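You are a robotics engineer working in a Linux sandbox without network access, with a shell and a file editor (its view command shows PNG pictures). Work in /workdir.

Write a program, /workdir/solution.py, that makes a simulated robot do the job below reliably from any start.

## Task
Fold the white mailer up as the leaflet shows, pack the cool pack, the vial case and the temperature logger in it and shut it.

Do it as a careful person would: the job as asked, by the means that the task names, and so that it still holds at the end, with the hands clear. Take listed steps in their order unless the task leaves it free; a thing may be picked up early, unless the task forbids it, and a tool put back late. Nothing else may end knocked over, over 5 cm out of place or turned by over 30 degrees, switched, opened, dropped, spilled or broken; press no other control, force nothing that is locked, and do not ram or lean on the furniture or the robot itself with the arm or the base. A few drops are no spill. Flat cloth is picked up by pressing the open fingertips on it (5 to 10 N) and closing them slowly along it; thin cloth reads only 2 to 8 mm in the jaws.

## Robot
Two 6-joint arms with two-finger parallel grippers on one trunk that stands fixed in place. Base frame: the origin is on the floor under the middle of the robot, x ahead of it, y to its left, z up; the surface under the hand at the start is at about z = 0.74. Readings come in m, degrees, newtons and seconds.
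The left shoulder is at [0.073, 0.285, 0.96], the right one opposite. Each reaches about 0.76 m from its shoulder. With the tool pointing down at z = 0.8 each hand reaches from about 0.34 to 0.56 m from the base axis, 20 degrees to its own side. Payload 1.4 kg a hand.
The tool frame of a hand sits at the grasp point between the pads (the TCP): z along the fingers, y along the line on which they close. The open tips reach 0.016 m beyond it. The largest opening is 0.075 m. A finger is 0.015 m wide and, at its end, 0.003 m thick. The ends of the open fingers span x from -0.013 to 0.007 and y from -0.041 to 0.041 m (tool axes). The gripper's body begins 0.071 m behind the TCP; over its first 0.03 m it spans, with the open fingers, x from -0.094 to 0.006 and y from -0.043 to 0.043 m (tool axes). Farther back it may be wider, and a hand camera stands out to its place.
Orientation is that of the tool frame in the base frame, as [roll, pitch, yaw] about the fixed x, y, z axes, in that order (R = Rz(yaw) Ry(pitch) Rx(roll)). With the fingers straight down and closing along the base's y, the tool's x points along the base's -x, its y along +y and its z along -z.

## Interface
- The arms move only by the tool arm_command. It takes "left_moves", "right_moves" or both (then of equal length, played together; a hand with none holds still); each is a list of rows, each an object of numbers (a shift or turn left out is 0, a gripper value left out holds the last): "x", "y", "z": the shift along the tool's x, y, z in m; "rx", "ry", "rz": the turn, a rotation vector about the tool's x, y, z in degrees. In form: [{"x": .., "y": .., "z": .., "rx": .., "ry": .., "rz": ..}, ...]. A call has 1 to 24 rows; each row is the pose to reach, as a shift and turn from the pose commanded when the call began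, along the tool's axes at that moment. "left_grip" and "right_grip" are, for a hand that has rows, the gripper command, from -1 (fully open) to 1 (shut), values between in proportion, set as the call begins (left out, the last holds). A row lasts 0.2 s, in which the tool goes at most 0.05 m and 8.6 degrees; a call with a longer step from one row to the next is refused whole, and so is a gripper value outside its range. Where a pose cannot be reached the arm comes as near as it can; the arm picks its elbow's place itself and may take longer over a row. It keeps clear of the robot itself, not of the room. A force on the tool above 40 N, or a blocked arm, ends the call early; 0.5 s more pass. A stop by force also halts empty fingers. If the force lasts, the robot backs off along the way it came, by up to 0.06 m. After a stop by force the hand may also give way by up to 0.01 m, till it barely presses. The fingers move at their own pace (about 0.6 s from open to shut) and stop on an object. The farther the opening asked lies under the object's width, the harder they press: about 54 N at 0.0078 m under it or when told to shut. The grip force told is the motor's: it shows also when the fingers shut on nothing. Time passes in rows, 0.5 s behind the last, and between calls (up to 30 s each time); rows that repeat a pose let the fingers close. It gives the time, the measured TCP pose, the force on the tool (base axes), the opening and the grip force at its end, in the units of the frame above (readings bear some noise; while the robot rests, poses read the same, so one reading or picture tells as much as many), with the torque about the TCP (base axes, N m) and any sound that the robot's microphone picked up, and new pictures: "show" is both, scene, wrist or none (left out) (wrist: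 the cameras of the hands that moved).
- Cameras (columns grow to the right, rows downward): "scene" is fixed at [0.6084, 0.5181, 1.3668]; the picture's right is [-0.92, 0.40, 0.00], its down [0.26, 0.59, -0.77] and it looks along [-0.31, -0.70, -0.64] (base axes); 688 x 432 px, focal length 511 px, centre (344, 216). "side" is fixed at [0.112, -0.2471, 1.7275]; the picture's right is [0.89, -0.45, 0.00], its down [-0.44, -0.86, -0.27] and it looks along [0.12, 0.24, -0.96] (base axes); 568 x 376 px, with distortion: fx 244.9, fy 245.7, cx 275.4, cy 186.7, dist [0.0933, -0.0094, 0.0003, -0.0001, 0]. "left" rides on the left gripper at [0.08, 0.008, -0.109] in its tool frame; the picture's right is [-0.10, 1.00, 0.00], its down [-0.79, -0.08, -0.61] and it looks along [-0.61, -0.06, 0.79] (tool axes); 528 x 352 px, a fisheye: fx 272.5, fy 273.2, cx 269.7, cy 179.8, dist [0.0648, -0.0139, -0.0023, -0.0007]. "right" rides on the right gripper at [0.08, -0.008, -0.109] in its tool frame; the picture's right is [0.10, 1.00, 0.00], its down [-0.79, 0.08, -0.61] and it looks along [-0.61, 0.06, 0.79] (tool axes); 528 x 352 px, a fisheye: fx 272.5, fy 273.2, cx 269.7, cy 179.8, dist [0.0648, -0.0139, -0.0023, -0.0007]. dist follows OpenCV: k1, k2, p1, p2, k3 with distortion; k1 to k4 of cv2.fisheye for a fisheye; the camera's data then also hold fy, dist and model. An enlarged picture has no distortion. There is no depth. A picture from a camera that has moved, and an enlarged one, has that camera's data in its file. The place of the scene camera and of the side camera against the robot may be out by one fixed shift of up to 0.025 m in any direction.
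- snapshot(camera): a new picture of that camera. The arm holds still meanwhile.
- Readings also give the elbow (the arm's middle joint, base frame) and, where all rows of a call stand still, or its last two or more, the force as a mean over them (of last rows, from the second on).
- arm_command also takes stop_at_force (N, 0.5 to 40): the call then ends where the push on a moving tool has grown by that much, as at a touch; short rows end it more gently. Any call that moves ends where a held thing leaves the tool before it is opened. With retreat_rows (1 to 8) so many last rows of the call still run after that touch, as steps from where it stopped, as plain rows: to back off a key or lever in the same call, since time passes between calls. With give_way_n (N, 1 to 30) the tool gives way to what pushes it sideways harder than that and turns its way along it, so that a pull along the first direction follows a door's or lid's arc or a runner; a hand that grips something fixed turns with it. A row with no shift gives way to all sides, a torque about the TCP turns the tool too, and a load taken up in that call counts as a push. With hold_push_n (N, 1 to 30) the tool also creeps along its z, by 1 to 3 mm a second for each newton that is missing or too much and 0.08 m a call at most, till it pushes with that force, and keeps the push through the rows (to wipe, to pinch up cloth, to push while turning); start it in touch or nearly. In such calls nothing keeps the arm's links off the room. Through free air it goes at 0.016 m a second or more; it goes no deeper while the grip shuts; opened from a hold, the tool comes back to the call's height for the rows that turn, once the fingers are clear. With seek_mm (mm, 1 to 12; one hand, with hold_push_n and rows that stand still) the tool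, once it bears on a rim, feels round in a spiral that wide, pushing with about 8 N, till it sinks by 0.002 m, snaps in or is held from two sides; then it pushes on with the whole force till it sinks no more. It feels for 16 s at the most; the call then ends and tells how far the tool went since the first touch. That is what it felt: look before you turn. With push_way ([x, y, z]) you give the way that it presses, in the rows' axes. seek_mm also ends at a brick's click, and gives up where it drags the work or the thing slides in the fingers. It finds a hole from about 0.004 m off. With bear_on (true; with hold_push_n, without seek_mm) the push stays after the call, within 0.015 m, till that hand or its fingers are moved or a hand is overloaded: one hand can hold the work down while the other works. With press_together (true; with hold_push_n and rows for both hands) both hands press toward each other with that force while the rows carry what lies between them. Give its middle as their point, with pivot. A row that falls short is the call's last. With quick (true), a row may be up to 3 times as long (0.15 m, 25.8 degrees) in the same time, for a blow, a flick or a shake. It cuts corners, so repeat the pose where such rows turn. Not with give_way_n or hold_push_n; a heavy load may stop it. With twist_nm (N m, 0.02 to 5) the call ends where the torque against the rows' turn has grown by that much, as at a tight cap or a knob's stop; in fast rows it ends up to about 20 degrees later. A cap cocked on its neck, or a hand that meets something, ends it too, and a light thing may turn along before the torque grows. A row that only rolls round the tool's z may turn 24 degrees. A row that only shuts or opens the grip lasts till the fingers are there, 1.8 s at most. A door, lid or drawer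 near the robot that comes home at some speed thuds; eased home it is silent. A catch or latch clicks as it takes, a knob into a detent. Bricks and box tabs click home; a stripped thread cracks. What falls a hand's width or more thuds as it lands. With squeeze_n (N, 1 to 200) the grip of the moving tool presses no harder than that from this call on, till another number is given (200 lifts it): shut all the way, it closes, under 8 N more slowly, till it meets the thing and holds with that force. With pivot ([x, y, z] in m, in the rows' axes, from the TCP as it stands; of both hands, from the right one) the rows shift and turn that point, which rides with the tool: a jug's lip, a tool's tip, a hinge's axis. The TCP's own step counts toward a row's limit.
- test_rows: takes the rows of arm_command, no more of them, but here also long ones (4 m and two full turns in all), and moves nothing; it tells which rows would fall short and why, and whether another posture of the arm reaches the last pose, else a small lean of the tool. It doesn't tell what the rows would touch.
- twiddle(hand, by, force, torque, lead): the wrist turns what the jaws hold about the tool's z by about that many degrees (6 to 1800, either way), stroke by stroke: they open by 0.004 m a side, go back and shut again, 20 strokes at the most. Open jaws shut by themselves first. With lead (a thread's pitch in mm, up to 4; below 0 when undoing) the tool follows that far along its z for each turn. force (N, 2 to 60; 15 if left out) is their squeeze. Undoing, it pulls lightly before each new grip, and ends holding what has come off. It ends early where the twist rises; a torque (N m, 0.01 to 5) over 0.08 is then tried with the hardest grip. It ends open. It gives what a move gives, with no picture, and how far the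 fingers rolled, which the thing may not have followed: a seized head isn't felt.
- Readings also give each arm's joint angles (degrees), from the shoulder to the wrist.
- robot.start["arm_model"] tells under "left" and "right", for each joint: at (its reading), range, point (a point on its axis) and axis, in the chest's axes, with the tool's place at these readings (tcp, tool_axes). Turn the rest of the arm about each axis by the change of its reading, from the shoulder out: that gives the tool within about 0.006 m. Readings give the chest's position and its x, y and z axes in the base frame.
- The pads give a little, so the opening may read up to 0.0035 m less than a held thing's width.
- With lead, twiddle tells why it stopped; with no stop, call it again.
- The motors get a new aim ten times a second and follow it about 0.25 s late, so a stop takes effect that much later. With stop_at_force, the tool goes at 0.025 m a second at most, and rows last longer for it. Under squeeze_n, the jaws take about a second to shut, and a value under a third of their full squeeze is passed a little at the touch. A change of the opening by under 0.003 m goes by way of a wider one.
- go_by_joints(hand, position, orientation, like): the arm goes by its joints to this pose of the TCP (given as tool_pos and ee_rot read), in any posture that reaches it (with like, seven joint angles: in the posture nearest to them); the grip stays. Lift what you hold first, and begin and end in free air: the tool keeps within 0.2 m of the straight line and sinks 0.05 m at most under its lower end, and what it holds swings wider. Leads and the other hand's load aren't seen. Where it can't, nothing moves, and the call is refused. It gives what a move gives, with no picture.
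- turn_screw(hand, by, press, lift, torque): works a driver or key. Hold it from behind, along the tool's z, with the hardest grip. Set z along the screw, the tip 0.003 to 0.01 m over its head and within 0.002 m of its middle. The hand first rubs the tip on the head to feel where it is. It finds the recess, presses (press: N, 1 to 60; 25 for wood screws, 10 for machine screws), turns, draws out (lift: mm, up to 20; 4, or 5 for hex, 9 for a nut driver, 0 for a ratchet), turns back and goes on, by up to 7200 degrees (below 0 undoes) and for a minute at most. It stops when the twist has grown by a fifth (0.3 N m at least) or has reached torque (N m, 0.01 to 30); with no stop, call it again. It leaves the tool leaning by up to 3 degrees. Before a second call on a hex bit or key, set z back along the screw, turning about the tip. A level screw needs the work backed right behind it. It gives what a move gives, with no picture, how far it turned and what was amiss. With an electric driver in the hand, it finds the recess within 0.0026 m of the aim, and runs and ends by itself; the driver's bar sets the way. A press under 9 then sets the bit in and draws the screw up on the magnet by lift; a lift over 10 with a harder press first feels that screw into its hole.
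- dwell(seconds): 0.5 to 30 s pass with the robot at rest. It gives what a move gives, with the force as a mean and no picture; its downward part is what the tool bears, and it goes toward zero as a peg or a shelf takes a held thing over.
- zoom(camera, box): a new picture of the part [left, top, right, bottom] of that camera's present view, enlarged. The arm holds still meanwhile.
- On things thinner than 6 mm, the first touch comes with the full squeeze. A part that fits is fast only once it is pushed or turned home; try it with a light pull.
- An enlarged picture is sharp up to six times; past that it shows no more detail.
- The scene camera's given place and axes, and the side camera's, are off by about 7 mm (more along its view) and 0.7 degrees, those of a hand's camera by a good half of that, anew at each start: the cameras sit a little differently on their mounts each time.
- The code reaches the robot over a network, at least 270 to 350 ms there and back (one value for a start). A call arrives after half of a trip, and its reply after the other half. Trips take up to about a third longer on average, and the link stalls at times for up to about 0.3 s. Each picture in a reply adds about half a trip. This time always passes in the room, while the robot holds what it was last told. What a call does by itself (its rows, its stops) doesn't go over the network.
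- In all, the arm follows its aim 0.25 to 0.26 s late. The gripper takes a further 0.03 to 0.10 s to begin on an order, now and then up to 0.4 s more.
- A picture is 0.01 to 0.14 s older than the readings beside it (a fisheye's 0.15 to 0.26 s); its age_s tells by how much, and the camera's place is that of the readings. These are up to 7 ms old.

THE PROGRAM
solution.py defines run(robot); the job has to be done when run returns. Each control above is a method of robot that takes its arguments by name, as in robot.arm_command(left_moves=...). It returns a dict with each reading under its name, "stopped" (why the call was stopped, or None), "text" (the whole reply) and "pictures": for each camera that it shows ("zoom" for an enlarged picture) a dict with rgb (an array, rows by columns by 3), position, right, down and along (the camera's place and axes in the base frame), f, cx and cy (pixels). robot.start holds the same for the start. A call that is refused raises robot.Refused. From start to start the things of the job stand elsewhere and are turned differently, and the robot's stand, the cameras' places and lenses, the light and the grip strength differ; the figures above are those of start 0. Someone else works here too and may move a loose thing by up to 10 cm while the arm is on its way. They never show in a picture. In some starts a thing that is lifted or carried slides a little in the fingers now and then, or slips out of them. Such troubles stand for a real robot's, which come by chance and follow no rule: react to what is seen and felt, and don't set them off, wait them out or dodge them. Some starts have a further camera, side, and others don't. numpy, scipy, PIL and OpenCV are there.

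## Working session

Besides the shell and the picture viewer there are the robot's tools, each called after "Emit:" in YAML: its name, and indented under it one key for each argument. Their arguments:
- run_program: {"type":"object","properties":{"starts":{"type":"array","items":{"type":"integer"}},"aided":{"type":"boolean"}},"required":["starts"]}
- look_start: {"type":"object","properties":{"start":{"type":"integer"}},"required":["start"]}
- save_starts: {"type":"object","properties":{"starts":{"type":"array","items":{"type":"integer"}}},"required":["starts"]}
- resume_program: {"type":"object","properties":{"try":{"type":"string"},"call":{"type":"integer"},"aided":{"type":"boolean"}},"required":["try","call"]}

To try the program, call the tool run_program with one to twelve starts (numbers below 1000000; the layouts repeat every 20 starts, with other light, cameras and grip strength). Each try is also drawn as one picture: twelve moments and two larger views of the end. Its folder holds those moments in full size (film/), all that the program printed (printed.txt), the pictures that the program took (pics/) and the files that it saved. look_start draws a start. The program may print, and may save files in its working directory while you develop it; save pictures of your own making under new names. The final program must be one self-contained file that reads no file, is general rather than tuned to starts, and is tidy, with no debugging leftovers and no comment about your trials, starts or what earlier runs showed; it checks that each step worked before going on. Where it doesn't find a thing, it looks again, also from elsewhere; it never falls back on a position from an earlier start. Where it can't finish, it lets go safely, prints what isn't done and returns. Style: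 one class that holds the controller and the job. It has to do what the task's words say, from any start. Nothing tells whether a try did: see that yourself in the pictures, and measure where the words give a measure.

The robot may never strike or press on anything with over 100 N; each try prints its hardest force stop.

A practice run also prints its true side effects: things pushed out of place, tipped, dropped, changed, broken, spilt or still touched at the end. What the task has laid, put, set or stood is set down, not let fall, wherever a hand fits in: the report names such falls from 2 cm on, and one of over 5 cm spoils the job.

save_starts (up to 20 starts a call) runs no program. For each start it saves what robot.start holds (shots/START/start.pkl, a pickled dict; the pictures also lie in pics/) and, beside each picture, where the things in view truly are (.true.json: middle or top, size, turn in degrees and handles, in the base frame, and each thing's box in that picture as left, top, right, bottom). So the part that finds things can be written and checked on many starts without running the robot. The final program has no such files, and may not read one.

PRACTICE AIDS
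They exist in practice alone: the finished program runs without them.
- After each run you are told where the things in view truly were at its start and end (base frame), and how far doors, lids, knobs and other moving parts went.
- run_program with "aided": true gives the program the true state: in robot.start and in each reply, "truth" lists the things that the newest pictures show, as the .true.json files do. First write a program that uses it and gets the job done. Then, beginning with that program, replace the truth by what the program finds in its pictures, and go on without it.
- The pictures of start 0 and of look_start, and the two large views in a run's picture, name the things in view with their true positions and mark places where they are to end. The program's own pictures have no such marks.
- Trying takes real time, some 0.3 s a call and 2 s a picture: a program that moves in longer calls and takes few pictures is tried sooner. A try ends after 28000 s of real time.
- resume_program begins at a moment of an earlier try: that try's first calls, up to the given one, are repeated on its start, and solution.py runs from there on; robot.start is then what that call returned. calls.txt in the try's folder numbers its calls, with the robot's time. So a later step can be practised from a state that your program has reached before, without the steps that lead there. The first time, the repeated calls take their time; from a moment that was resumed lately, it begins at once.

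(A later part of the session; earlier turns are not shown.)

Emit:
run_program:
  starts: [14,16,1,13,8,15,38,34,36,21,33,23]
  aided: true

```text
start 14: the program ran to its end; ended at 1280 s after 517 calls; force stops 0; side effects: none; picture: runs/064_start14/film.png
truly, at the start (base frame, m): white mailer middle [0.247, -0.056, 0.741], turned -89.0 degrees; cool pack middle [0.204, 0.368, 0.748], turned 169.0 degrees; white mailer inside top [0.251, -0.056, 0.743], turned -89.0 degrees; vial case middle [0.354, -0.277, 0.749], turned 117.0 degrees; temperature logger middle [0.349, -0.394, 0.748], turned 57.0 degrees; white mailer right back ear middle [0.328, -0.167, 0.741], turned to 0.0 degrees (shut 90.0, open 0.0); white mailer right inner wall middle [0.25, -0.244, 0.741], turned to -0.0 degrees (shut 90.0, open 0.0); white mailer right wall top middle [0.25, -0.212, 0.741], turned to -0.0 degrees (shut 90.0, open 0.0); white mailer right outer wall middle [0.249, -0.179, 0.741], turned to -0.0 degrees (shut 90.0, open 0.0); white mailer right lid wing middle [0.409, -0.156, 0.741], turned to 0.0 degrees (shut 90.0, open 0.0); white mailer left outer wall middle [0.244, 0.067, 0.741], turned to -0.0 degrees (shut 90.0, open 0.0); white mailer left back ear middle [0.324, 0.058, 0.741], turned to 0.0 degrees (shut 90.0, open 0.0); white mailer left wall top middle [0.243, 0.1, 0.741], turned to -0.0 degrees (shut 90.0, open 0.0); white mailer back wall middle [0.328, -0.054, 0.741], turned to -0.0 degrees (shut 90.0, open 0.0); white mailer left inner wall middle [0.243, 0.132, 0.741], turned to -0.0 degrees (shut 90.0, open 0.0); white mailer left front ear middle [0.165, 0.055, 0.741], turned to -0.0 degrees (shut 90.0, open 0.0)
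truly, at the end (base frame, m): white mailer middle [0.421, 0.004, 0.741], turned -90.0 degrees; cool pack middle [0.418, 0.049, 0.751], turned 89.0 degrees; white mailer inside top [0.425, 0.004, 0.743], turned -90.0 degrees; temperature logger middle [0.418, -0.047, 0.751], turned 90.0 degrees; white mailer right wall top middle [0.421, -0.086, 0.801], turned to 80.4 degrees (shut 90.0, open 0.0); white mailer left wall top middle [0.421, 0.094, 0.801], turned to 80.3 degrees (shut 90.0, open 0.0); white mailer right lid wing middle [0.422, -0.077, 0.777], turned to 92.2 degrees (shut 90.0, open 0.0); white mailer right outer wall middle [0.421, -0.089, 0.771], turned to 89.6 degrees (shut 90.0, open 0.0); white mailer left lid wing middle [0.422, 0.087, 0.777], turned to 89.0 degrees (shut 90.0, open 0.0); white mailer right front ear middle [0.392, -0.086, 0.77], turned to 89.4 degrees (shut 90.0, open 0.0); white mailer left outer wall middle [0.421, 0.098, 0.771], turned to 89.6 degrees (shut 90.0, open 0.0); white mailer right inner wall middle [0.421, -0.082, 0.773], turned to 98.8 degrees (shut 90.0, open 0.0); white mailer left inner wall middle [0.421, 0.091, 0.773], turned to 98.9 degrees (shut 90.0, open 0.0); white mailer right back ear middle [0.449, -0.086, 0.769], turned to 89.5 degrees (shut 90.0, open 0.0); white mailer left back ear middle [0.449, 0.094, 0.769], turned to 89.5 degrees (shut 90.0, open 0.0); white mailer lid middle [0.421, 0.004, 0.798], turned to 91.3 degrees (shut 90.0, open 0.0)
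truly, parts that move: white mailer right back ear turns from 90 (shut) to 0 (open) degrees: 0 at the start, -62 to 155.8 on the way, 89.5 at the end; white mailer right inner wall turns from 90 (shut) to 0 (open) degrees: -0 at the start, -0.2 to 109.4 on the way, 98.8 at the end; white mailer right wall top turns from 90 (shut) to 0 (open) degrees: -0 at the start, -0 to 93.7 on the way, 80.4 at the end; white mailer right outer wall turns from 90 (shut) to 0 (open) degrees: -0 at the start, -0.8 to 90.5 on the way, 89.6 at the end; white mailer right lid wing turns from 90 (shut) to 0 (open) degrees: 0 at the start, 0 to 172 on the way, 92.2 at the end; white mailer left outer wall turns from 90 (shut) to 0 (open) degrees: -0 at the start, -0.3 to 90.5 on the way, 89.6 at the end; white mailer left back ear turns from 90 (shut) to 0 (open) degrees: 0 at the start, -62 to 168.9 on the way, 89.5 at the end; white mailer left wall top turns from 90 (shut) to 0 (open) degrees: -0 at the start, -0.6 to 93 on the way, 80.3 at the end
Trying again for a packed temperature logger: the right hand can't reach that far
Trying again for a packed temperature logger: the right hand can't reach that far
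Trying again for a packed temperature logger: the right hand can't reach that far

start 16: the program ran to its end; ended at 1152 s after 478 calls; force stops 0; side effects: none; picture: runs/064_start16/film.png
truly, at the start (base frame, m): white mailer middle [0.269, 0.066, 0.741], turned -87.0 degrees; cool pack middle [0.326, 0.403, 0.748], turned 85.0 degrees; white mailer inside top [0.273, 0.066, 0.743], turned -87.0 degrees; vial case middle [0.41, -0.199, 0.749], turned -79.0 degrees; temperature logger middle [0.279, -0.329, 0.748], turned 82.0 degrees; white mailer left back ear middle [0.343, 0.181, 0.741], turned to 0.0 degrees (shut 90.0, open 0.0); white mailer left lid wing middle [0.424, 0.176, 0.741], turned to 0.0 degrees (shut 90.0, open 0.0); white mailer right inner wall middle [0.277, -0.122, 0.741], turned to -0.0 degrees (shut 90.0, open 0.0); white mailer left outer wall middle [0.263, 0.188, 0.741], turned to -0.0 degrees (shut 90.0, open 0.0); white mailer back wall middle [0.35, 0.069, 0.741], turned to -0.0 degrees (shut 90.0, open 0.0); white mailer right wall top middle [0.275, -0.09, 0.741], turned to -0.0 degrees (shut 90.0, open 0.0); white mailer left wall top middle [0.262, 0.221, 0.741], turned to -0.0 degrees (shut 90.0, open 0.0); white mailer right back ear middle [0.353, -0.043, 0.741], turned to 0.0 degrees (shut 90.0, open 0.0); white mailer lid middle [0.429, 0.073, 0.741], turned to -0.0 degrees (shut 90.0, open 0.0); white mailer right outer wall middle [0.274, -0.057, 0.741], turned to -0.0 degrees (shut 90.0, open 0.0); white mailer left inner wall middle [0.26, 0.253, 0.741], turned to -0.0 degrees (shut 90.0, open 0.0)
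truly, at the end (base frame, m): white mailer middle [0.407, -0.01, 0.741], turned -87.0 degrees; white mailer inside top [0.411, -0.009, 0.743], turned -87.0 degrees; vial case middle [0.41, -0.014, 0.752], turned -87.0 degrees; temperature logger middle [0.407, -0.059, 0.751], turned 93.0 degrees; white mailer right wall top middle [0.411, -0.1, 0.801], turned to 79.9 degrees (shut 90.0, open 0.0); white mailer left wall top middle [0.402, 0.081, 0.801], turned to 86.8 degrees (shut 90.0, open 0.0); white mailer right front ear middle [0.379, -0.101, 0.772], turned to 89.4 degrees (shut 90.0, open 0.0); white mailer right outer wall middle [0.411, -0.103, 0.771], turned to 89.6 degrees (shut 90.0, open 0.0); white mailer right lid wing middle [0.412, -0.09, 0.777], turned to 93.4 degrees (shut 90.0, open 0.0); white mailer left lid wing middle [0.404, 0.073, 0.777], turned to 89.0 degrees (shut 90.0, open 0.0); white mailer left front ear middle [0.37, 0.079, 0.772], turned to 89.4 degrees (shut 90.0, open 0.0); white mailer left outer wall middle [0.402, 0.084, 0.771], turned to 89.5 degrees (shut 90.0, open 0.0); white mailer right inner wall middle [0.411, -0.096, 0.773], turned to 99.3 degrees (shut 90.0, open 0.0); white mailer left inner wall middle [0.402, 0.077, 0.772], turned to 92.4 degrees (shut 90.0, open 0.0); white mailer left back ear middle [0.43, 0.082, 0.769], turned to 89.5 degrees (shut 90.0, open 0.0); white mailer right back ear middle [0.439, -0.098, 0.769], turned to 89.5 degrees (shut 90.0, open 0.0)
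truly, parts that move: white mailer left back ear turns from 90 (shut) to 0 (open) degrees: 0 at the start, -72.6 to 167.7 on the way, 89.5 at the end; white mailer left lid wing turns from 90 (shut) to 0 (open) degrees: 0 at the start, 0 to 172 on the way, 89 at the end; white mailer right inner wall turns from 90 (shut) to 0 (open) degrees: -0 at the start, -0 to 109.1 on the way, 99.3 at the end; white mailer left outer wall turns from 90 (shut) to 0 (open) degrees: -0 at the start, -0.2 to 90.5 on the way, 89.5 at the end; white mailer back wall turns from 90 (shut) to 0 (open) degrees: -0 at the start, -0.1 to 161.2 on the way, 91.3 at the end; white mailer right wall top turns from 90 (shut) to 0 (open) degrees: -0 at the start, -0.5 to 92.7 on the way, 79.9 at the end; white mailer left wall top turns from 90 (shut) to 0 (open) degrees: -0 at the start, -0.5 to 89.9 on the way, 86.8 at the end; white mailer right back ear turns from 90 (shut) to 0 (open) degrees: 0 at the start, -72.6 to 160.6 on the way, 89.5 at the end

start 1: the program ran to its end; ended at 351 s after 146 calls; force stops 0; side effects: none; picture: runs/064_start1/film.png
truly, at the start (base frame, m): white mailer middle [0.376, -0.155, 0.741], turned -87.0 degrees; cool pack middle [0.49, 0.167, 0.748], turned -37.0 degrees; white mailer inside top [0.38, -0.154, 0.743], turned -87.0 degrees; vial case middle [0.527, -0.344, 0.749], turned 169.0 degrees; temperature logger middle [0.292, -0.343, 0.748], turned 163.0 degrees; white mailer left front ear middle [0.29, -0.047, 0.741], turned to -0.0 degrees (shut 90.0, open 0.0); white mailer left wall top middle [0.367, 0.001, 0.741], turned to -0.0 degrees (shut 90.0, open 0.0); white mailer left inner wall middle [0.365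, 0.033, 0.741], turned to -0.0 degrees (shut 90.0, open 0.0); white mailer left outer wall middle [0.369, -0.032, 0.741], turned to -0.0 degrees (shut 90.0, open 0.0); white mailer right front ear middle [0.303, -0.271, 0.741], turned to -0.0 degrees (shut 90.0, open 0.0); white mailer front wall middle [0.295, -0.159, 0.741], turned to 0.0 degrees (shut 90.0, open 0.0); white mailer left back ear middle [0.449, -0.038, 0.741], turned to 0.0 degrees (shut 90.0, open 0.0); white mailer right outer wall middle [0.383, -0.277, 0.741], turned to -0.0 degrees (shut 90.0, open 0.0); white mailer right wall top middle [0.385, -0.31, 0.741], turned to -0.0 degrees (shut 90.0, open 0.0); white mailer right inner wall middle [0.387, -0.342, 0.741], turned to -0.0 degrees (shut 90.0, open 0.0); white mailer back wall middle [0.457, -0.15, 0.741], turned to -0.0 degrees (shut 90.0, open 0.0)
truly, at the end (base frame, m): white mailer middle [0.376, -0.066, 0.742], turned -89.0 degrees; cool pack middle [0.557, 0.334, 0.748], turned -86.0 degrees; white mailer inside top [0.38, -0.066, 0.743], turned -89.0 degrees; vial case middle [0.472, -0.457, 0.749], turned 69.0 degrees; temperature logger middle [0.371, -0.462, 0.748], turned 61.0 degrees; white mailer left front ear middle [0.294, 0.045, 0.742], turned to 0.0 degrees (shut 90.0, open 0.0); white mailer left outer wall middle [0.374, 0.057, 0.742], turned to 0.1 degrees (shut 90.0, open 0.0); white mailer right front ear middle [0.298, -0.18, 0.742], turned to 0.0 degrees (shut 90.0, open 0.0); white mailer left wall top middle [0.373, 0.09, 0.742], turned to -0.0 degrees (shut 90.0, open 0.0); white mailer right outer wall middle [0.378, -0.189, 0.742], turned to 0.1 degrees (shut 90.0, open 0.0); white mailer right wall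 top middle [0.379, -0.222, 0.742], turned to -0.0 degrees (shut 90.0, open 0.0); white mailer left inner wall middle [0.373, 0.122, 0.742], turned to 0.0 degrees (shut 90.0, open 0.0); white mailer right inner wall middle [0.379, -0.254, 0.742], turned to -0.0 degrees (shut 90.0, open 0.0); white mailer front wall middle [0.295, -0.067, 0.742], turned to 0.2 degrees (shut 90.0, open 0.0); white mailer left back ear middle [0.453, 0.048, 0.742], turned to 0.0 degrees (shut 90.0, open 0.0); white mailer right back ear middle [0.457, -0.177, 0.742], turned to 0.6 degrees (shut 90.0, open 0.0)
truly, parts that move: white mailer left front ear turns from 90 (shut) to 0 (open) degrees: -0 at the start, -0 to -0 on the way, 0 at the end; white mailer left wall top turns from 90 (shut) to 0 (open) degrees: -0 at the start, -0 to 0.1 on the way, -0 at the end; white mailer left inner wall turns from 90 (shut) to 0 (open) degrees: -0 at the start, -0 to -0 on the way, 0 at the end; white mailer left outer wall turns from 90 (shut) to 0 (open) degrees: -0 at the start, -0 to 0.1 on the way, 0.1 at the end; white mailer right front ear turns from 90 (shut) to 0 (open) degrees: -0 at the start, -0 to -0 on the way, 0 at the end; white mailer front wall turns from 90 (shut) to 0 (open) degrees: 0 at the start, 0 to 0.2 on the way, 0.2 at the end; white mailer left back ear turns from 90 (shut) to 0 (open) degrees: 0 at the start, 0 to 0 on the way, 0 at the end; white mailer right outer wall turns from 90 (shut) to 0 (open) degrees: -0 at the start, -0 to 0.1 on the way, 0.1 at the end
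Trying again for a lifted lid: stopped in row 7 (left hand): the arm was blocked (hand on something outside); the commanded pose is now the measured one
Trying again for a lifted lid: stopped in row 7 (left hand): the arm was blocked (hand on something outside); the commanded pose is now the measured one
Trying again for a lifted lid: stopped in row 7 (left hand): the arm was blocked (hand on something outside); the commanded pose is now the measured one
Trying again for a lifted lid: stopped in row 7 (left hand): the arm was blocked (hand on something outside); the commanded pose is now the measured one
Trying again for a lifted lid: stopped in row 7 (left hand): the arm was blocked (hand on something outside); the commanded pose is now the measured one

start 13: the program ran to its end; ended at 1141 s after 476 calls; force stops 0; side effects: none; picture: runs/064_start13/film.png
truly, at the start (base frame, m): white mailer middle [0.328, 0.032, 0.741], turned -80.0 degrees; cool pack middle [0.462, 0.309, 0.748], turned -161.0 degrees; white mailer inside top [0.332, 0.033, 0.743], turned -80.0 degrees; vial case middle [0.34, -0.275, 0.749], turned -103.0 degrees; temperature logger middle [0.513, -0.237, 0.748], turned 60.0 degrees; white mailer left outer wall middle [0.307, 0.154, 0.741], turned to -0.0 degrees (shut 90.0, open 0.0); white mailer left wall top middle [0.302, 0.186, 0.741], turned to -0.0 degrees (shut 90.0, open 0.0); white mailer left back ear middle [0.387, 0.157, 0.741], turned to 0.0 degrees (shut 90.0, open 0.0); white mailer left front ear middle [0.231, 0.13, 0.741], turned to -0.0 degrees (shut 90.0, open 0.0); white mailer left inner wall middle [0.296, 0.217, 0.741], turned to -0.0 degrees (shut 90.0, open 0.0); white mailer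 back wall middle [0.408, 0.046, 0.741], turned to -0.0 degrees (shut 90.0, open 0.0); white mailer front wall middle [0.249, 0.019, 0.741], turned to 0.0 degrees (shut 90.0, open 0.0); white mailer left lid wing middle [0.469, 0.162, 0.741], turned to 0.0 degrees (shut 90.0, open 0.0); white mailer lid middle [0.486, 0.06, 0.741], turned to -0.0 degrees (shut 90.0, open 0.0); white mailer right outer wall middle [0.349, -0.089, 0.741], turned to -0.0 degrees (shut 90.0, open 0.0); white mailer right back ear middle [0.426, -0.065, 0.741], turned to 0.0 degrees (shut 90.0, open 0.0)
truly, at the end (base frame, m): white mailer middle [0.416, -0.006, 0.741], turned -90.0 degrees; cool pack middle [0.409, 0.038, 0.751], turned 89.0 degrees; white mailer inside top [0.42, -0.006, 0.743], turned -90.0 degrees; white mailer left wall top middle [0.416, 0.085, 0.801], turned to 80.0 degrees (shut 90.0, open 0.0); white mailer right wall top middle [0.416, -0.096, 0.801], turned to 78.5 degrees (shut 90.0, open 0.0); white mailer right front ear middle [0.383, -0.096, 0.772], turned to 89.5 degrees (shut 90.0, open 0.0); white mailer left front ear middle [0.383, 0.084, 0.772], turned to 89.9 degrees (shut 90.0, open 0.0); white mailer left lid wing middle [0.417, 0.077, 0.777], turned to 89.0 degrees (shut 90.0, open 0.0); white mailer right lid wing middle [0.417, -0.088, 0.777], turned to 89.0 degrees (shut 90.0, open 0.0); white mailer left outer wall middle [0.416, 0.088, 0.771], turned to 89.6 degrees (shut 90.0, open 0.0); white mailer right outer wall middle [0.416, -0.099, 0.771], turned to 89.6 degrees (shut 90.0, open 0.0); white mailer left inner wall middle [0.416, 0.081, 0.773], turned to 99.2 degrees (shut 90.0, open 0.0); white mailer right inner wall middle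 [0.416, -0.092, 0.773], turned to 100.7 degrees (shut 90.0, open 0.0); white mailer left back ear middle [0.444, 0.085, 0.769], turned to 89.5 degrees (shut 90.0, open 0.0); white mailer right back ear middle [0.445, -0.096, 0.769], turned to 89.5 degrees (shut 90.0, open 0.0); white mailer lid middle [0.416, -0.006, 0.798], turned to 91.3 degrees (shut 90.0, open 0.0)
truly, parts that move: white mailer left outer wall turns from 90 (shut) to 0 (open) degrees: -0 at the start, -0.1 to 91 on the way, 89.6 at the end; white mailer left wall top turns from 90 (shut) to 0 (open) degrees: -0 at the start, -0 to 89 on the way, 80 at the end; white mailer left back ear turns from 90 (shut) to 0 (open) degrees: 0 at the start, -63.9 to 170.1 on the way, 89.5 at the end; white mailer left front ear turns from 90 (shut) to 0 (open) degrees: -0 at the start, -73.9 to 165.3 on the way, 89.9 at the end; white mailer left inner wall turns from 90 (shut) to 0 (open) degrees: -0 at the start, -0.2 to 108.6 on the way, 99.2 at the end; white mailer back wall turns from 90 (shut) to 0 (open) degrees: -0 at the start, -0.1 to 158.7 on the way, 91.3 at the end; white mailer front wall turns from 90 (shut) to 0 (open) degrees: 0 at the start, 0 to 159.9 on the way, 82.3 at the end; white mailer left lid wing turns from 90 (shut) to 0 (open) degrees: 0 at the start, 0 to 172 on the way, 89 at the end
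Trying again for a folded right wing: the right hand fell short of its pose

start 8: the program ran to its end; ended at 288 s after 122 calls; force stops 0; side effects: none; picture: runs/064_start8/film.png
truly, at the start (base frame, m): white mailer middle [0.47, -0.135, 0.741], turned -84.0 degrees; cool pack middle [0.577, 0.156, 0.748], turned -59.0 degrees; white mailer inside top [0.474, -0.135, 0.743], turned -84.0 degrees; vial case middle [0.673, -0.313, 0.749], turned 69.0 degrees; temperature logger middle [0.668, -0.401, 0.748], turned -25.0 degrees; white mailer right front ear middle [0.403, -0.256, 0.741], turned to -0.0 degrees (shut 90.0, open 0.0); white mailer right wall top middle [0.487, -0.29, 0.741], turned to -0.0 degrees (shut 90.0, open 0.0); white mailer right outer wall middle [0.484, -0.257, 0.741], turned to -0.0 degrees (shut 90.0, open 0.0); white mailer left front ear middle [0.379, -0.032, 0.741], turned to -0.0 degrees (shut 90.0, open 0.0); white mailer right inner wall middle [0.491, -0.322, 0.741], turned to -0.0 degrees (shut 90.0, open 0.0); white mailer front wall middle [0.39, -0.144, 0.741], turned to 0.0 degrees (shut 90.0, open 0.0); white mailer left inner wall middle [0.449, 0.051, 0.741], turned to -0.0 degrees (shut 90.0, open 0.0); white mailer left wall top middle [0.453, 0.02, 0.741], turned to -0.0 degrees (shut 90.0, open 0.0); white mailer left outer wall middle [0.457, -0.013, 0.741], turned to -0.0 degrees (shut 90.0, open 0.0); white mailer right back ear middle [0.562, -0.238, 0.741], turned to 0.0 degrees (shut 90.0, open 0.0); white mailer back wall middle [0.551, -0.126, 0.741], turned to -0.0 degrees (shut 90.0, open 0.0)
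truly, at the end (base frame, m): white mailer middle [0.371, -0.056, 0.742], turned -89.0 degrees; cool pack middle [0.542, 0.329, 0.748], turned -86.0 degrees; white mailer inside top [0.375, -0.056, 0.743], turned -89.0 degrees; vial case middle [0.673, -0.313, 0.749], turned 69.0 degrees; temperature logger middle [0.668, -0.401, 0.748], turned -25.0 degrees; white mailer left front ear middle [0.289, 0.055, 0.742], turned to 0.0 degrees (shut 90.0, open 0.0); white mailer left outer wall middle [0.369, 0.067, 0.742], turned to 0.1 degrees (shut 90.0, open 0.0); white mailer right front ear middle [0.293, -0.17, 0.742], turned to 0.0 degrees (shut 90.0, open 0.0); white mailer left wall top middle [0.368, 0.1, 0.742], turned to -0.1 degrees (shut 90.0, open 0.0); white mailer right outer wall middle [0.373, -0.179, 0.742], turned to 0.0 degrees (shut 90.0, open 0.0); white mailer right wall top middle [0.374, -0.212, 0.742], turned to -0.0 degrees (shut 90.0, open 0.0); white mailer left inner wall middle [0.368, 0.132, 0.742], turned to -0.0 degrees (shut 90.0, open 0.0); white mailer right inner wall middle [0.374, -0.244, 0.742], turned to -0.0 degrees (shut 90.0, open 0.0); white mailer front wall middle [0.29, -0.057, 0.742], turned to 0.1 degrees (shut 90.0, open 0.0); white mailer left back ear middle [0.448, 0.058, 0.742], turned to 0.2 degrees (shut 90.0, open 0.0); white mailer right back ear middle [0.453, -0.167, 0.742], turned to 0.5 degrees (shut 90.0, open 0.0)
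truly, parts that move: white mailer right front ear turns from 90 (shut) to 0 (open) degrees: -0 at the start, -0 to -0 on the way, 0 at the end; white mailer right wall top turns from 90 (shut) to 0 (open) degrees: -0 at the start, -0 to -0 on the way, -0 at the end; white mailer right outer wall turns from 90 (shut) to 0 (open) degrees: -0 at the start, -0 to -0 on the way, 0 at the end; white mailer left front ear turns from 90 (shut) to 0 (open) degrees: -0 at the start, -0 to -0 on the way, 0 at the end; white mailer right inner wall turns from 90 (shut) to 0 (open) degrees: -0 at the start, -0 to -0 on the way, -0 at the end; white mailer front wall turns from 90 (shut) to 0 (open) degrees: 0 at the start, 0 to 0.1 on the way, 0.1 at the end; white mailer left inner wall turns from 90 (shut) to 0 (open) degrees: -0 at the start, -0 to -0 on the way, -0 at the end; white mailer left wall top turns from 90 (shut) to 0 (open) degrees: -0 at the start, -0.1 to -0 on the way, -0.1 at the end
Trying again for a lifted lid: stopped in row 7 (left hand): the arm was blocked (hand on something outside); the commanded pose is now the measured one
Trying again for a lifted lid: stopped in row 7 (left hand): the arm was blocked (hand on something outside); the commanded pose is now the measured one
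Trying again for a lifted lid: stopped in row 7 (left hand): the arm was blocked (hand on something outside); the commanded pose is now the measured one
Trying again for a lifted lid: stopped in row 7 (left hand): the arm was blocked (hand on something outside); the commanded pose is now the measured one
Trying again for a lifted lid: stopped in row 7 (left hand): the arm was blocked (hand on something outside); the commanded pose is now the measured one

start 15: the program ran to its end; ended at 1112 s after 478 calls; force stops 0; side effects: none; picture: runs/064_start15/film.png
truly, at the start (base frame, m): white mailer middle [0.471, 0.053, 0.741], turned -63.0 degrees; cool pack middle [0.456, 0.352, 0.748], turned 37.0 degrees; white mailer inside top [0.474, 0.055, 0.743], turned -63.0 degrees; vial case middle [0.47, -0.372, 0.749], turned -80.0 degrees; temperature logger middle [0.498, -0.268, 0.748], turned 9.0 degrees; white mailer left front ear middle [0.349, 0.118, 0.741], turned to -0.0 degrees (shut 90.0, open 0.0); white mailer left outer wall middle [0.415, 0.163, 0.741], turned to -0.0 degrees (shut 90.0, open 0.0); white mailer left wall top middle [0.4, 0.192, 0.741], turned to -0.0 degrees (shut 90.0, open 0.0); white mailer left inner wall middle [0.386, 0.221, 0.741], turned to -0.0 degrees (shut 90.0, open 0.0); white mailer front wall middle [0.399, 0.017, 0.741], turned to 0.0 degrees (shut 90.0, open 0.0); white mailer left back ear middle [0.491, 0.19, 0.741], turned to 0.0 degrees (shut 90.0, open 0.0); white mailer back wall middle [0.543, 0.09, 0.741], turned to -0.0 degrees (shut 90.0, open 0.0); white mailer right front ear middle [0.45, -0.083, 0.741], turned to -0.0 degrees (shut 90.0, open 0.0); white mailer left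 lid wing middle [0.567, 0.218, 0.741], turned to 0.0 degrees (shut 90.0, open 0.0); white mailer right outer wall middle [0.526, -0.056, 0.741], turned to -0.0 degrees (shut 90.0, open 0.0); white mailer lid middle [0.614, 0.126, 0.741], turned to -0.0 degrees (shut 90.0, open 0.0)
truly, at the end (base frame, m): white mailer middle [0.428, 0.002, 0.741], turned -88.0 degrees; white mailer inside top [0.432, 0.002, 0.743], turned -88.0 degrees; vial case middle [0.429, -0.003, 0.752], turned -89.0 degrees; temperature logger middle [0.422, -0.048, 0.751], turned -89.0 degrees; white mailer left wall top middle [0.425, 0.093, 0.801], turned to 82.7 degrees (shut 90.0, open 0.0); white mailer right wall top middle [0.43, -0.088, 0.801], turned to 81.7 degrees (shut 90.0, open 0.0); white mailer left lid wing middle [0.427, 0.085, 0.777], turned to 89.1 degrees (shut 90.0, open 0.0); white mailer right front ear middle [0.4, -0.089, 0.77], turned to 89.4 degrees (shut 90.0, open 0.0); white mailer left outer wall middle [0.425, 0.096, 0.771], turned to 89.6 degrees (shut 90.0, open 0.0); white mailer left front ear middle [0.395, 0.092, 0.77], turned to 89.4 degrees (shut 90.0, open 0.0); white mailer right lid wing middle [0.431, -0.079, 0.777], turned to 92.0 degrees (shut 90.0, open 0.0); white mailer right outer wall middle [0.43, -0.091, 0.771], turned to 89.6 degrees (shut 90.0, open 0.0); white mailer left inner wall middle [0.425, 0.089, 0.773], turned to 96.6 degrees (shut 90.0, open 0.0); white mailer right inner wall middle [0.43, -0.084, 0.773], turned to 97.5 degrees (shut 90.0, open 0.0); white mailer left back ear middle [0.454, 0.093, 0.769], turned to 89.5 degrees (shut 90.0, open 0.0); white mailer right back ear middle [0.458, -0.087, 0.769], turned to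 89.5 degrees (shut 90.0, open 0.0)
truly, parts that move: white mailer left front ear turns from 90 (shut) to 0 (open) degrees: -0 at the start, -73.2 to 167.2 on the way, 89.4 at the end; white mailer left outer wall turns from 90 (shut) to 0 (open) degrees: -0 at the start, -0.2 to 90.5 on the way, 89.6 at the end; white mailer left wall top turns from 90 (shut) to 0 (open) degrees: -0 at the start, -0 to 96.8 on the way, 82.7 at the end; white mailer left inner wall turns from 90 (shut) to 0 (open) degrees: -0 at the start, -0.2 to 110.5 on the way, 96.6 at the end; white mailer front wall turns from 90 (shut) to 0 (open) degrees: 0 at the start, 0 to 159.8 on the way, 87.7 at the end; white mailer left back ear turns from 90 (shut) to 0 (open) degrees: 0 at the start, -60.7 to 167.7 on the way, 89.5 at the end; white mailer back wall turns from 90 (shut) to 0 (open) degrees: -0 at the start, -0.1 to 157.9 on the way, 91.3 at the end; white mailer right front ear turns from 90 (shut) to 0 (open) degrees: -0 at the start, -73.2 to 167.9 on the way, 89.4 at the end

start 38: the program ran to its end; ended at 1478 s after 592 calls; force stops 0; side effects: none; picture: runs/064_start38/film.png
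truly, at the start (base frame, m): white mailer middle [0.432, -0.085, 0.741], turned -67.0 degrees; cool pack middle [0.625, 0.25, 0.748], turned -14.0 degrees; white mailer inside top [0.436, -0.083, 0.743], turned -67.0 degrees; vial case middle [0.618, -0.338, 0.749], turned -64.0 degrees; temperature logger middle [0.452, -0.386, 0.748], turned 26.0 degrees; white mailer left front ear middle [0.315, -0.013, 0.741], turned to -0.0 degrees (shut 90.0, open 0.0); white mailer left inner wall middle [0.358, 0.088, 0.741], turned to -0.0 degrees (shut 90.0, open 0.0); white mailer left wall top middle [0.37, 0.058, 0.741], turned to -0.0 degrees (shut 90.0, open 0.0); white mailer left outer wall middle [0.383, 0.028, 0.741], turned to -0.0 degrees (shut 90.0, open 0.0); white mailer left back ear middle [0.461, 0.05, 0.741], turned to 0.0 degrees (shut 90.0, open 0.0); white mailer front wall middle [0.358, -0.117, 0.741], turned to 0.0 degrees (shut 90.0, open 0.0); white mailer back wall middle [0.507, -0.053, 0.741], turned to -0.0 degrees (shut 90.0, open 0.0); white mailer left lid wing middle [0.539, 0.074, 0.741], turned to 0.0 degrees (shut 90.0, open 0.0); white mailer right front ear middle [0.404, -0.22, 0.741], turned to -0.0 degrees (shut 90.0, open 0.0); white mailer lid middle [0.58, -0.021, 0.741], turned to -0.0 degrees (shut 90.0, open 0.0); white mailer right outer wall middle [0.481, -0.198, 0.741], turned to -0.0 degrees (shut 90.0, open 0.0)
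truly, at the end (base frame, m): white mailer middle [0.494, -0.011, 0.741], turned -48.0 degrees; cool pack middle [0.464, 0.022, 0.751], turned -49.0 degrees; white mailer inside top [0.497, -0.008, 0.743], turned -48.0 degrees; vial case middle [0.501, -0.012, 0.752], turned -48.0 degrees; temperature logger middle [0.525, -0.052, 0.751], turned -47.0 degrees; white mailer tuck flap middle [0.453, -0.048, 0.859], turned to 40.6 degrees (shut 90.0, open 0.0); white mailer left lid wing middle [0.438, 0.048, 0.813], turned to 91.4 degrees (shut 90.0, open 0.0); white mailer left wall top middle [0.434, 0.056, 0.8], turned to 92.9 degrees (shut 90.0, open 0.0); white mailer left back ear middle [0.455, 0.075, 0.769], turned to 89.5 degrees (shut 90.0, open 0.0); white mailer left outer wall middle [0.432, 0.059, 0.771], turned to 89.5 degrees (shut 90.0, open 0.0); white mailer left inner wall middle [0.436, 0.053, 0.771], turned to 86.4 degrees (shut 90.0, open 0.0); white mailer right lid wing middle [0.547, -0.073, 0.813], turned to 91.7 degrees (shut 90.0, open 0.0); white mailer lid middle [0.502, -0.004, 0.83], turned to 51.8 degrees (shut 90.0, open 0.0); white mailer left front ear middle [0.412, 0.037, 0.769], turned to 89.4 degrees (shut 90.0, open 0.0); white mailer right wall top middle [0.555, -0.077, 0.801], turned to 79.7 degrees (shut 90.0, open 0.0); white mailer front wall middle [0.456, -0.045, 0.771], turned to 90.3 degrees (shut 90.0, open 0.0)
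truly, parts that move: white mailer left front ear turns from 90 (shut) to 0 (open) degrees: -0 at the start, -72.5 to 162.6 on the way, 89.4 at the end; white mailer left inner wall turns from 90 (shut) to 0 (open) degrees: -0 at the start, -0.3 to 109.9 on the way, 86.4 at the end; white mailer left wall top turns from 90 (shut) to 0 (open) degrees: -0 at the start, -0.2 to 92.9 on the way, 92.9 at the end; white mailer left outer wall turns from 90 (shut) to 0 (open) degrees: -0 at the start, -0.1 to 90.5 on the way, 89.5 at the end; white mailer left back ear turns from 90 (shut) to 0 (open) degrees: 0 at the start, -49.2 to 172 on the way, 89.5 at the end; white mailer front wall turns from 90 (shut) to 0 (open) degrees: 0 at the start, 0 to 159.5 on the way, 90.3 at the end; white mailer back wall turns from 90 (shut) to 0 (open) degrees: -0 at the start, -0.1 to 154.5 on the way, 91.3 at the end; white mailer left lid wing turns from 90 (shut) to 0 (open) degrees: 0 at the start, 0 to 172 on the way, 91.4 at the end
Trying again for a lifted lid: stopped in row 7 (left hand): the arm was blocked (hand on something outside); the commanded pose is now the measured one
Trying again for a lifted lid: stopped in row 7 (left hand): the arm was blocked (hand on something outside); the commanded pose is now the measured one
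Trying again for a lifted lid: stopped in row 7 (left hand): the arm was blocked (hand on something outside); the commanded pose is now the measured one
Trying again for a shut lid: stopped in row 7 (left hand): the arm was blocked (hand on something outside); the commanded pose is now the measured one
Trying again for a shut lid: stopped in row 7 (left hand): the arm was blocked (hand on something outside); the commanded pose is now the measured one

start 34: the program ran to its end; ended at 1395 s after 562 calls; force stops 0; side effects: none; picture: runs/064_start34/film.png
truly, at the start (base frame, m): white mailer middle [0.247, -0.056, 0.741], turned -89.0 degrees; cool pack middle [0.204, 0.368, 0.748], turned 169.0 degrees; white mailer inside top [0.251, -0.056, 0.743], turned -89.0 degrees; vial case middle [0.354, -0.277, 0.749], turned 117.0 degrees; temperature logger middle [0.349, -0.394, 0.748], turned 57.0 degrees; white mailer left outer wall middle [0.244, 0.067, 0.741], turned to -0.0 degrees (shut 90.0, open 0.0); white mailer left back ear middle [0.324, 0.058, 0.741], turned to 0.0 degrees (shut 90.0, open 0.0); white mailer left wall top middle [0.243, 0.1, 0.741], turned to -0.0 degrees (shut 90.0, open 0.0); white mailer right back ear middle [0.328, -0.167, 0.741], turned to 0.0 degrees (shut 90.0, open 0.0); white mailer right inner wall middle [0.25, -0.244, 0.741], turned to -0.0 degrees (shut 90.0, open 0.0); white mailer right wall top middle [0.25, -0.212, 0.741], turned to -0.0 degrees (shut 90.0, open 0.0); white mailer right outer wall middle [0.249, -0.179, 0.741], turned to -0.0 degrees (shut 90.0, open 0.0); white mailer left inner wall middle [0.243, 0.132, 0.741], turned to -0.0 degrees (shut 90.0, open 0.0); white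 mailer back wall middle [0.328, -0.054, 0.741], turned to -0.0 degrees (shut 90.0, open 0.0); white mailer left front ear middle [0.165, 0.055, 0.741], turned to -0.0 degrees (shut 90.0, open 0.0); white mailer right lid wing middle [0.409, -0.156, 0.741], turned to 0.0 degrees (shut 90.0, open 0.0)
truly, at the end (base frame, m): white mailer middle [0.415, -0.002, 0.741], turned -88.0 degrees; cool pack middle [0.412, 0.043, 0.751], turned 91.0 degrees; white mailer inside top [0.419, -0.002, 0.743], turned -88.0 degrees; vial case middle [0.417, -0.007, 0.752], turned 92.0 degrees; temperature logger middle [0.413, -0.053, 0.751], turned -87.0 degrees; white mailer right wall top middle [0.419, -0.092, 0.801], turned to 78.8 degrees (shut 90.0, open 0.0); white mailer left wall top middle [0.411, 0.088, 0.8], turned to 94.9 degrees (shut 90.0, open 0.0); white mailer left lid wing middle [0.412, 0.08, 0.778], turned to 89.0 degrees (shut 90.0, open 0.0); white mailer right lid wing middle [0.419, -0.083, 0.778], turned to 91.4 degrees (shut 90.0, open 0.0); white mailer right front ear middle [0.389, -0.093, 0.77], turned to 89.4 degrees (shut 90.0, open 0.0); white mailer left outer wall middle [0.411, 0.092, 0.771], turned to 89.6 degrees (shut 90.0, open 0.0); white mailer right outer wall middle [0.419, -0.095, 0.771], turned to 89.6 degrees (shut 90.0, open 0.0); white mailer left front ear middle [0.382, 0.087, 0.77], turned to 89.4 degrees (shut 90.0, open 0.0); white mailer right inner wall middle [0.419, -0.088, 0.773], turned to 100.4 degrees (shut 90.0, open 0.0); white mailer left inner wall middle [0.411, 0.084, 0.771], turned to 84.4 degrees (shut 90.0, open 0.0); white mailer left back ear middle [0.44, 0.089, 0.769], turned to 89.5 degrees (shut 90.0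, open 0.0)
truly, parts that move: white mailer left outer wall turns from 90 (shut) to 0 (open) degrees: -0 at the start, -0.2 to 90.5 on the way, 89.6 at the end; white mailer left back ear turns from 90 (shut) to 0 (open) degrees: 0 at the start, -56.9 to 171.9 on the way, 89.5 at the end; white mailer left wall top turns from 90 (shut) to 0 (open) degrees: -0 at the start, -0.4 to 94.9 on the way, 94.9 at the end; white mailer right back ear turns from 90 (shut) to 0 (open) degrees: 0 at the start, -56.9 to 157.8 on the way, 89.4 at the end; white mailer right inner wall turns from 90 (shut) to 0 (open) degrees: -0 at the start, -0.3 to 109.3 on the way, 100.4 at the end; white mailer right wall top turns from 90 (shut) to 0 (open) degrees: -0 at the start, -0.1 to 92.1 on the way, 78.8 at the end; white mailer right outer wall turns from 90 (shut) to 0 (open) degrees: -0 at the start, -0.8 to 90.5 on the way, 89.6 at the end; white mailer left inner wall turns from 90 (shut) to 0 (open) degrees: -0 at the start, -0.2 to 109.4 on the way, 84.4 at the end
Trying again for a packed temperature logger: the right hand can't reach that far
Trying again for a packed temperature logger: the right hand can't reach that far

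start 36: the program ran to its end; ended at 1089 s after 469 calls; force stops 0; side effects: none; picture: runs/064_start36/film.png
truly, at the start (base frame, m): white mailer middle [0.269, 0.066, 0.741], turned -87.0 degrees; cool pack middle [0.326, 0.403, 0.748], turned 85.0 degrees; white mailer inside top [0.273, 0.066, 0.743], turned -87.0 degrees; vial case middle [0.41, -0.199, 0.749], turned -79.0 degrees; temperature logger middle [0.279, -0.329, 0.748], turned 82.0 degrees; white mailer left back ear middle [0.343, 0.181, 0.741], turned to 0.0 degrees (shut 90.0, open 0.0); white mailer left lid wing middle [0.424, 0.176, 0.741], turned to 0.0 degrees (shut 90.0, open 0.0); white mailer left outer wall middle [0.263, 0.188, 0.741], turned to -0.0 degrees (shut 90.0, open 0.0); white mailer left wall top middle [0.262, 0.221, 0.741], turned to -0.0 degrees (shut 90.0, open 0.0); white mailer back wall middle [0.35, 0.069, 0.741], turned to -0.0 degrees (shut 90.0, open 0.0); white mailer left inner wall middle [0.26, 0.253, 0.741], turned to -0.0 degrees (shut 90.0, open 0.0); white mailer lid middle [0.429, 0.073, 0.741], turned to -0.0 degrees (shut 90.0, open 0.0); white mailer left front ear middle [0.184, 0.174, 0.741], turned to -0.0 degrees (shut 90.0, open 0.0); white mailer right wall top middle [0.275, -0.09, 0.741], turned to -0.0 degrees (shut 90.0, open 0.0); white mailer right inner wall middle [0.277, -0.122, 0.741], turned to -0.0 degrees (shut 90.0, open 0.0); white mailer right outer wall middle [0.274, -0.057, 0.741], turned to -0.0 degrees (shut 90.0, open 0.0)
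truly, at the end (base frame, m): white mailer middle [0.409, -0.01, 0.741], turned -88.0 degrees; cool pack middle [0.405, 0.034, 0.751], turned 91.0 degrees; white mailer inside top [0.413, -0.009, 0.743], turned -88.0 degrees; vial case middle [0.411, -0.015, 0.752], turned -88.0 degrees; temperature logger middle [0.408, -0.06, 0.751], turned -88.0 degrees; white mailer left wall top middle [0.406, 0.081, 0.8], turned to 90.8 degrees (shut 90.0, open 0.0); white mailer right wall top middle [0.413, -0.1, 0.801], turned to 78.6 degrees (shut 90.0, open 0.0); white mailer right front ear middle [0.381, -0.101, 0.772], turned to 89.4 degrees (shut 90.0, open 0.0); white mailer left lid wing middle [0.407, 0.073, 0.777], turned to 89.9 degrees (shut 90.0, open 0.0); white mailer left front ear middle [0.373, 0.079, 0.772], turned to 89.4 degrees (shut 90.0, open 0.0); white mailer left outer wall middle [0.405, 0.084, 0.771], turned to 89.5 degrees (shut 90.0, open 0.0); white mailer right lid wing middle [0.414, -0.091, 0.777], turned to 92.2 degrees (shut 90.0, open 0.0); white mailer right outer wall middle [0.414, -0.103, 0.771], turned to 89.6 degrees (shut 90.0, open 0.0); white mailer left inner wall middle [0.406, 0.077, 0.772], turned to 88.5 degrees (shut 90.0, open 0.0); white mailer right inner wall middle [0.413, -0.096, 0.773], turned to 100.6 degrees (shut 90.0, open 0.0); white mailer left back ear middle [0.434, 0.082, 0.769], turned to 89.5 degrees (shut 90.0, open 0.0)
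truly, parts that move: white mailer left back ear turns from 90 (shut) to 0 (open) degrees: 0 at the start, -72.7 to 171.3 on the way, 89.5 at the end; white mailer left lid wing turns from 90 (shut) to 0 (open) degrees: 0 at the start, 0 to 172 on the way, 89.9 at the end; white mailer left outer wall turns from 90 (shut) to 0 (open) degrees: -0 at the start, -0.2 to 91.9 on the way, 89.5 at the end; white mailer left wall top turns from 90 (shut) to 0 (open) degrees: -0 at the start, -0 to 90.8 on the way, 90.8 at the end; white mailer back wall turns from 90 (shut) to 0 (open) degrees: -0 at the start, -0.1 to 161.2 on the way, 91.3 at the end; white mailer left inner wall turns from 90 (shut) to 0 (open) degrees: -0 at the start, -0.3 to 110.4 on the way, 88.5 at the end; white mailer lid turns from 90 (shut) to 0 (open) degrees: -0 at the start, -17.9 to 91.4 on the way, 91.3 at the end; white mailer left front ear turns from 90 (shut) to 0 (open) degrees: -0 at the start, -76.3 to 164.7 on the way, 89.4 at the end

start 21: the program ran to its end; ended at 1008 s after 409 calls; force stops 1, the hardest at 40 N; side effects: none; picture: runs/064_start21/film.png
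truly, at the start (base frame, m): white mailer middle [0.376, -0.155, 0.741], turned -87.0 degrees; cool pack middle [0.49, 0.167, 0.748], turned -37.0 degrees; white mailer inside top [0.38, -0.154, 0.743], turned -87.0 degrees; vial case middle [0.527, -0.344, 0.749], turned 169.0 degrees; temperature logger middle [0.292, -0.344, 0.748], turned 163.0 degrees; white mailer left front ear middle [0.29, -0.047, 0.741], turned to -0.0 degrees (shut 90.0, open 0.0); white mailer left inner wall middle [0.365, 0.033, 0.741], turned to -0.0 degrees (shut 90.0, open 0.0); white mailer left wall top middle [0.367, 0.001, 0.741], turned to -0.0 degrees (shut 90.0, open 0.0); white mailer left outer wall middle [0.369, -0.032, 0.741], turned to -0.0 degrees (shut 90.0, open 0.0); white mailer front wall middle [0.295, -0.159, 0.741], turned to 0.0 degrees (shut 90.0, open 0.0); white mailer left back ear middle [0.449, -0.038, 0.741], turned to 0.0 degrees (shut 90.0, open 0.0); white mailer right front ear middle [0.303, -0.272, 0.741], turned to -0.0 degrees (shut 90.0, open 0.0); white mailer right wall top middle [0.385, -0.31, 0.741], turned to -0.0 degrees (shut 90.0, open 0.0); white mailer right outer wall middle [0.383, -0.278, 0.741], turned to -0.0 degrees (shut 90.0, open 0.0); white mailer right inner wall middle [0.387, -0.342, 0.741], turned to -0.0 degrees (shut 90.0, open 0.0); white mailer back wall middle [0.457, -0.15, 0.741], turned to -0.0 degrees (shut 90.0, open 0.0)
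truly, at the end (base frame, m): white mailer middle [0.494, -0.326, 0.741], turned -103.0 degrees; cool pack middle [0.559, 0.333, 0.748], turned -86.0 degrees; white mailer inside top [0.498, -0.327, 0.743], turned -103.0 degrees; vial case middle [0.471, -0.565, 0.749], turned 80.0 degrees; temperature logger middle [0.373, -0.458, 0.748], turned 61.0 degrees; white mailer front wall middle [0.442, -0.314, 0.771], turned to 86.4 degrees (shut 90.0, open 0.0); white mailer left front ear middle [0.485, -0.23, 0.771], turned to 86.4 degrees (shut 90.0, open 0.0); white mailer left lid wing middle [0.555, -0.25, 0.852], turned to 74.4 degrees (shut 90.0, open 0.0); white mailer left inner wall middle [0.526, -0.187, 0.82], turned to 22.0 degrees (shut 90.0, open 0.0); white mailer left wall top middle [0.524, -0.197, 0.79], turned to 1.3 degrees (shut 90.0, open 0.0); white mailer left outer wall middle [0.519, -0.217, 0.765], turned to 51.1 degrees (shut 90.0, open 0.0); white mailer lid middle [0.555, -0.34, 0.85], turned to -1.2 degrees (shut 90.0, open 0.0); white mailer tuck flap middle [0.563, -0.342, 0.925], turned to 0.1 degrees (shut 90.0, open 0.0); white mailer left back ear middle [0.545, -0.245, 0.772], turned to 87.8 degrees (shut 90.0, open 0.0); white mailer right front ear middle [0.443, -0.408, 0.771], turned to 86.1 degrees (shut 90.0, open 0.0); white mailer back wall middle [0.547, -0.338, 0.771], turned to 84.8 degrees (shut 90.0, open 0.0)
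truly, parts that move: white mailer left front ear turns from 90 (shut) to 0 (open) degrees: -0 at the start, -72.9 to 164.6 on the way, 86.4 at the end; white mailer left inner wall turns from 90 (shut) to 0 (open) degrees: -0 at the start, -3 to 47.6 on the way, 22 at the end; white mailer left wall top turns from 90 (shut) to 0 (open) degrees: -0 at the start, -3.4 to 14.1 on the way, 1.3 at the end; white mailer left outer wall turns from 90 (shut) to 0 (open) degrees: -0 at the start, -0.2 to 91.7 on the way, 51.1 at the end; white mailer front wall turns from 90 (shut) to 0 (open) degrees: 0 at the start, 0 to 159.6 on the way, 86.4 at the end; white mailer left back ear turns from 90 (shut) to 0 (open) degrees: 0 at the start, -60.7 to 160.9 on the way, 87.8 at the end; white mailer right front ear turns from 90 (shut) to 0 (open) degrees: -0 at the start, -72.9 to 165.7 on the way, 86.1 at the end; white mailer right wall top turns from 90 (shut) to 0 (open) degrees: -0 at the start, -0 to 9 on the way, 0.4 at the end
Trying again for a locked left side: the left hand can't reach that far
Trying again for a locked left side: the left hand can't reach that far
While letting go: stopped in row 2 (right hand): the force on the tool passed its limit at 40 N (the readings are from after the stop); the commanded pose is now the measured one
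Trying again for a locked left side: the left hand can't reach that far

start 33: the program ran to its end; ended at 1098 s after 475 calls; force stops 0; side effects: none; picture: runs/064_start33/film.png
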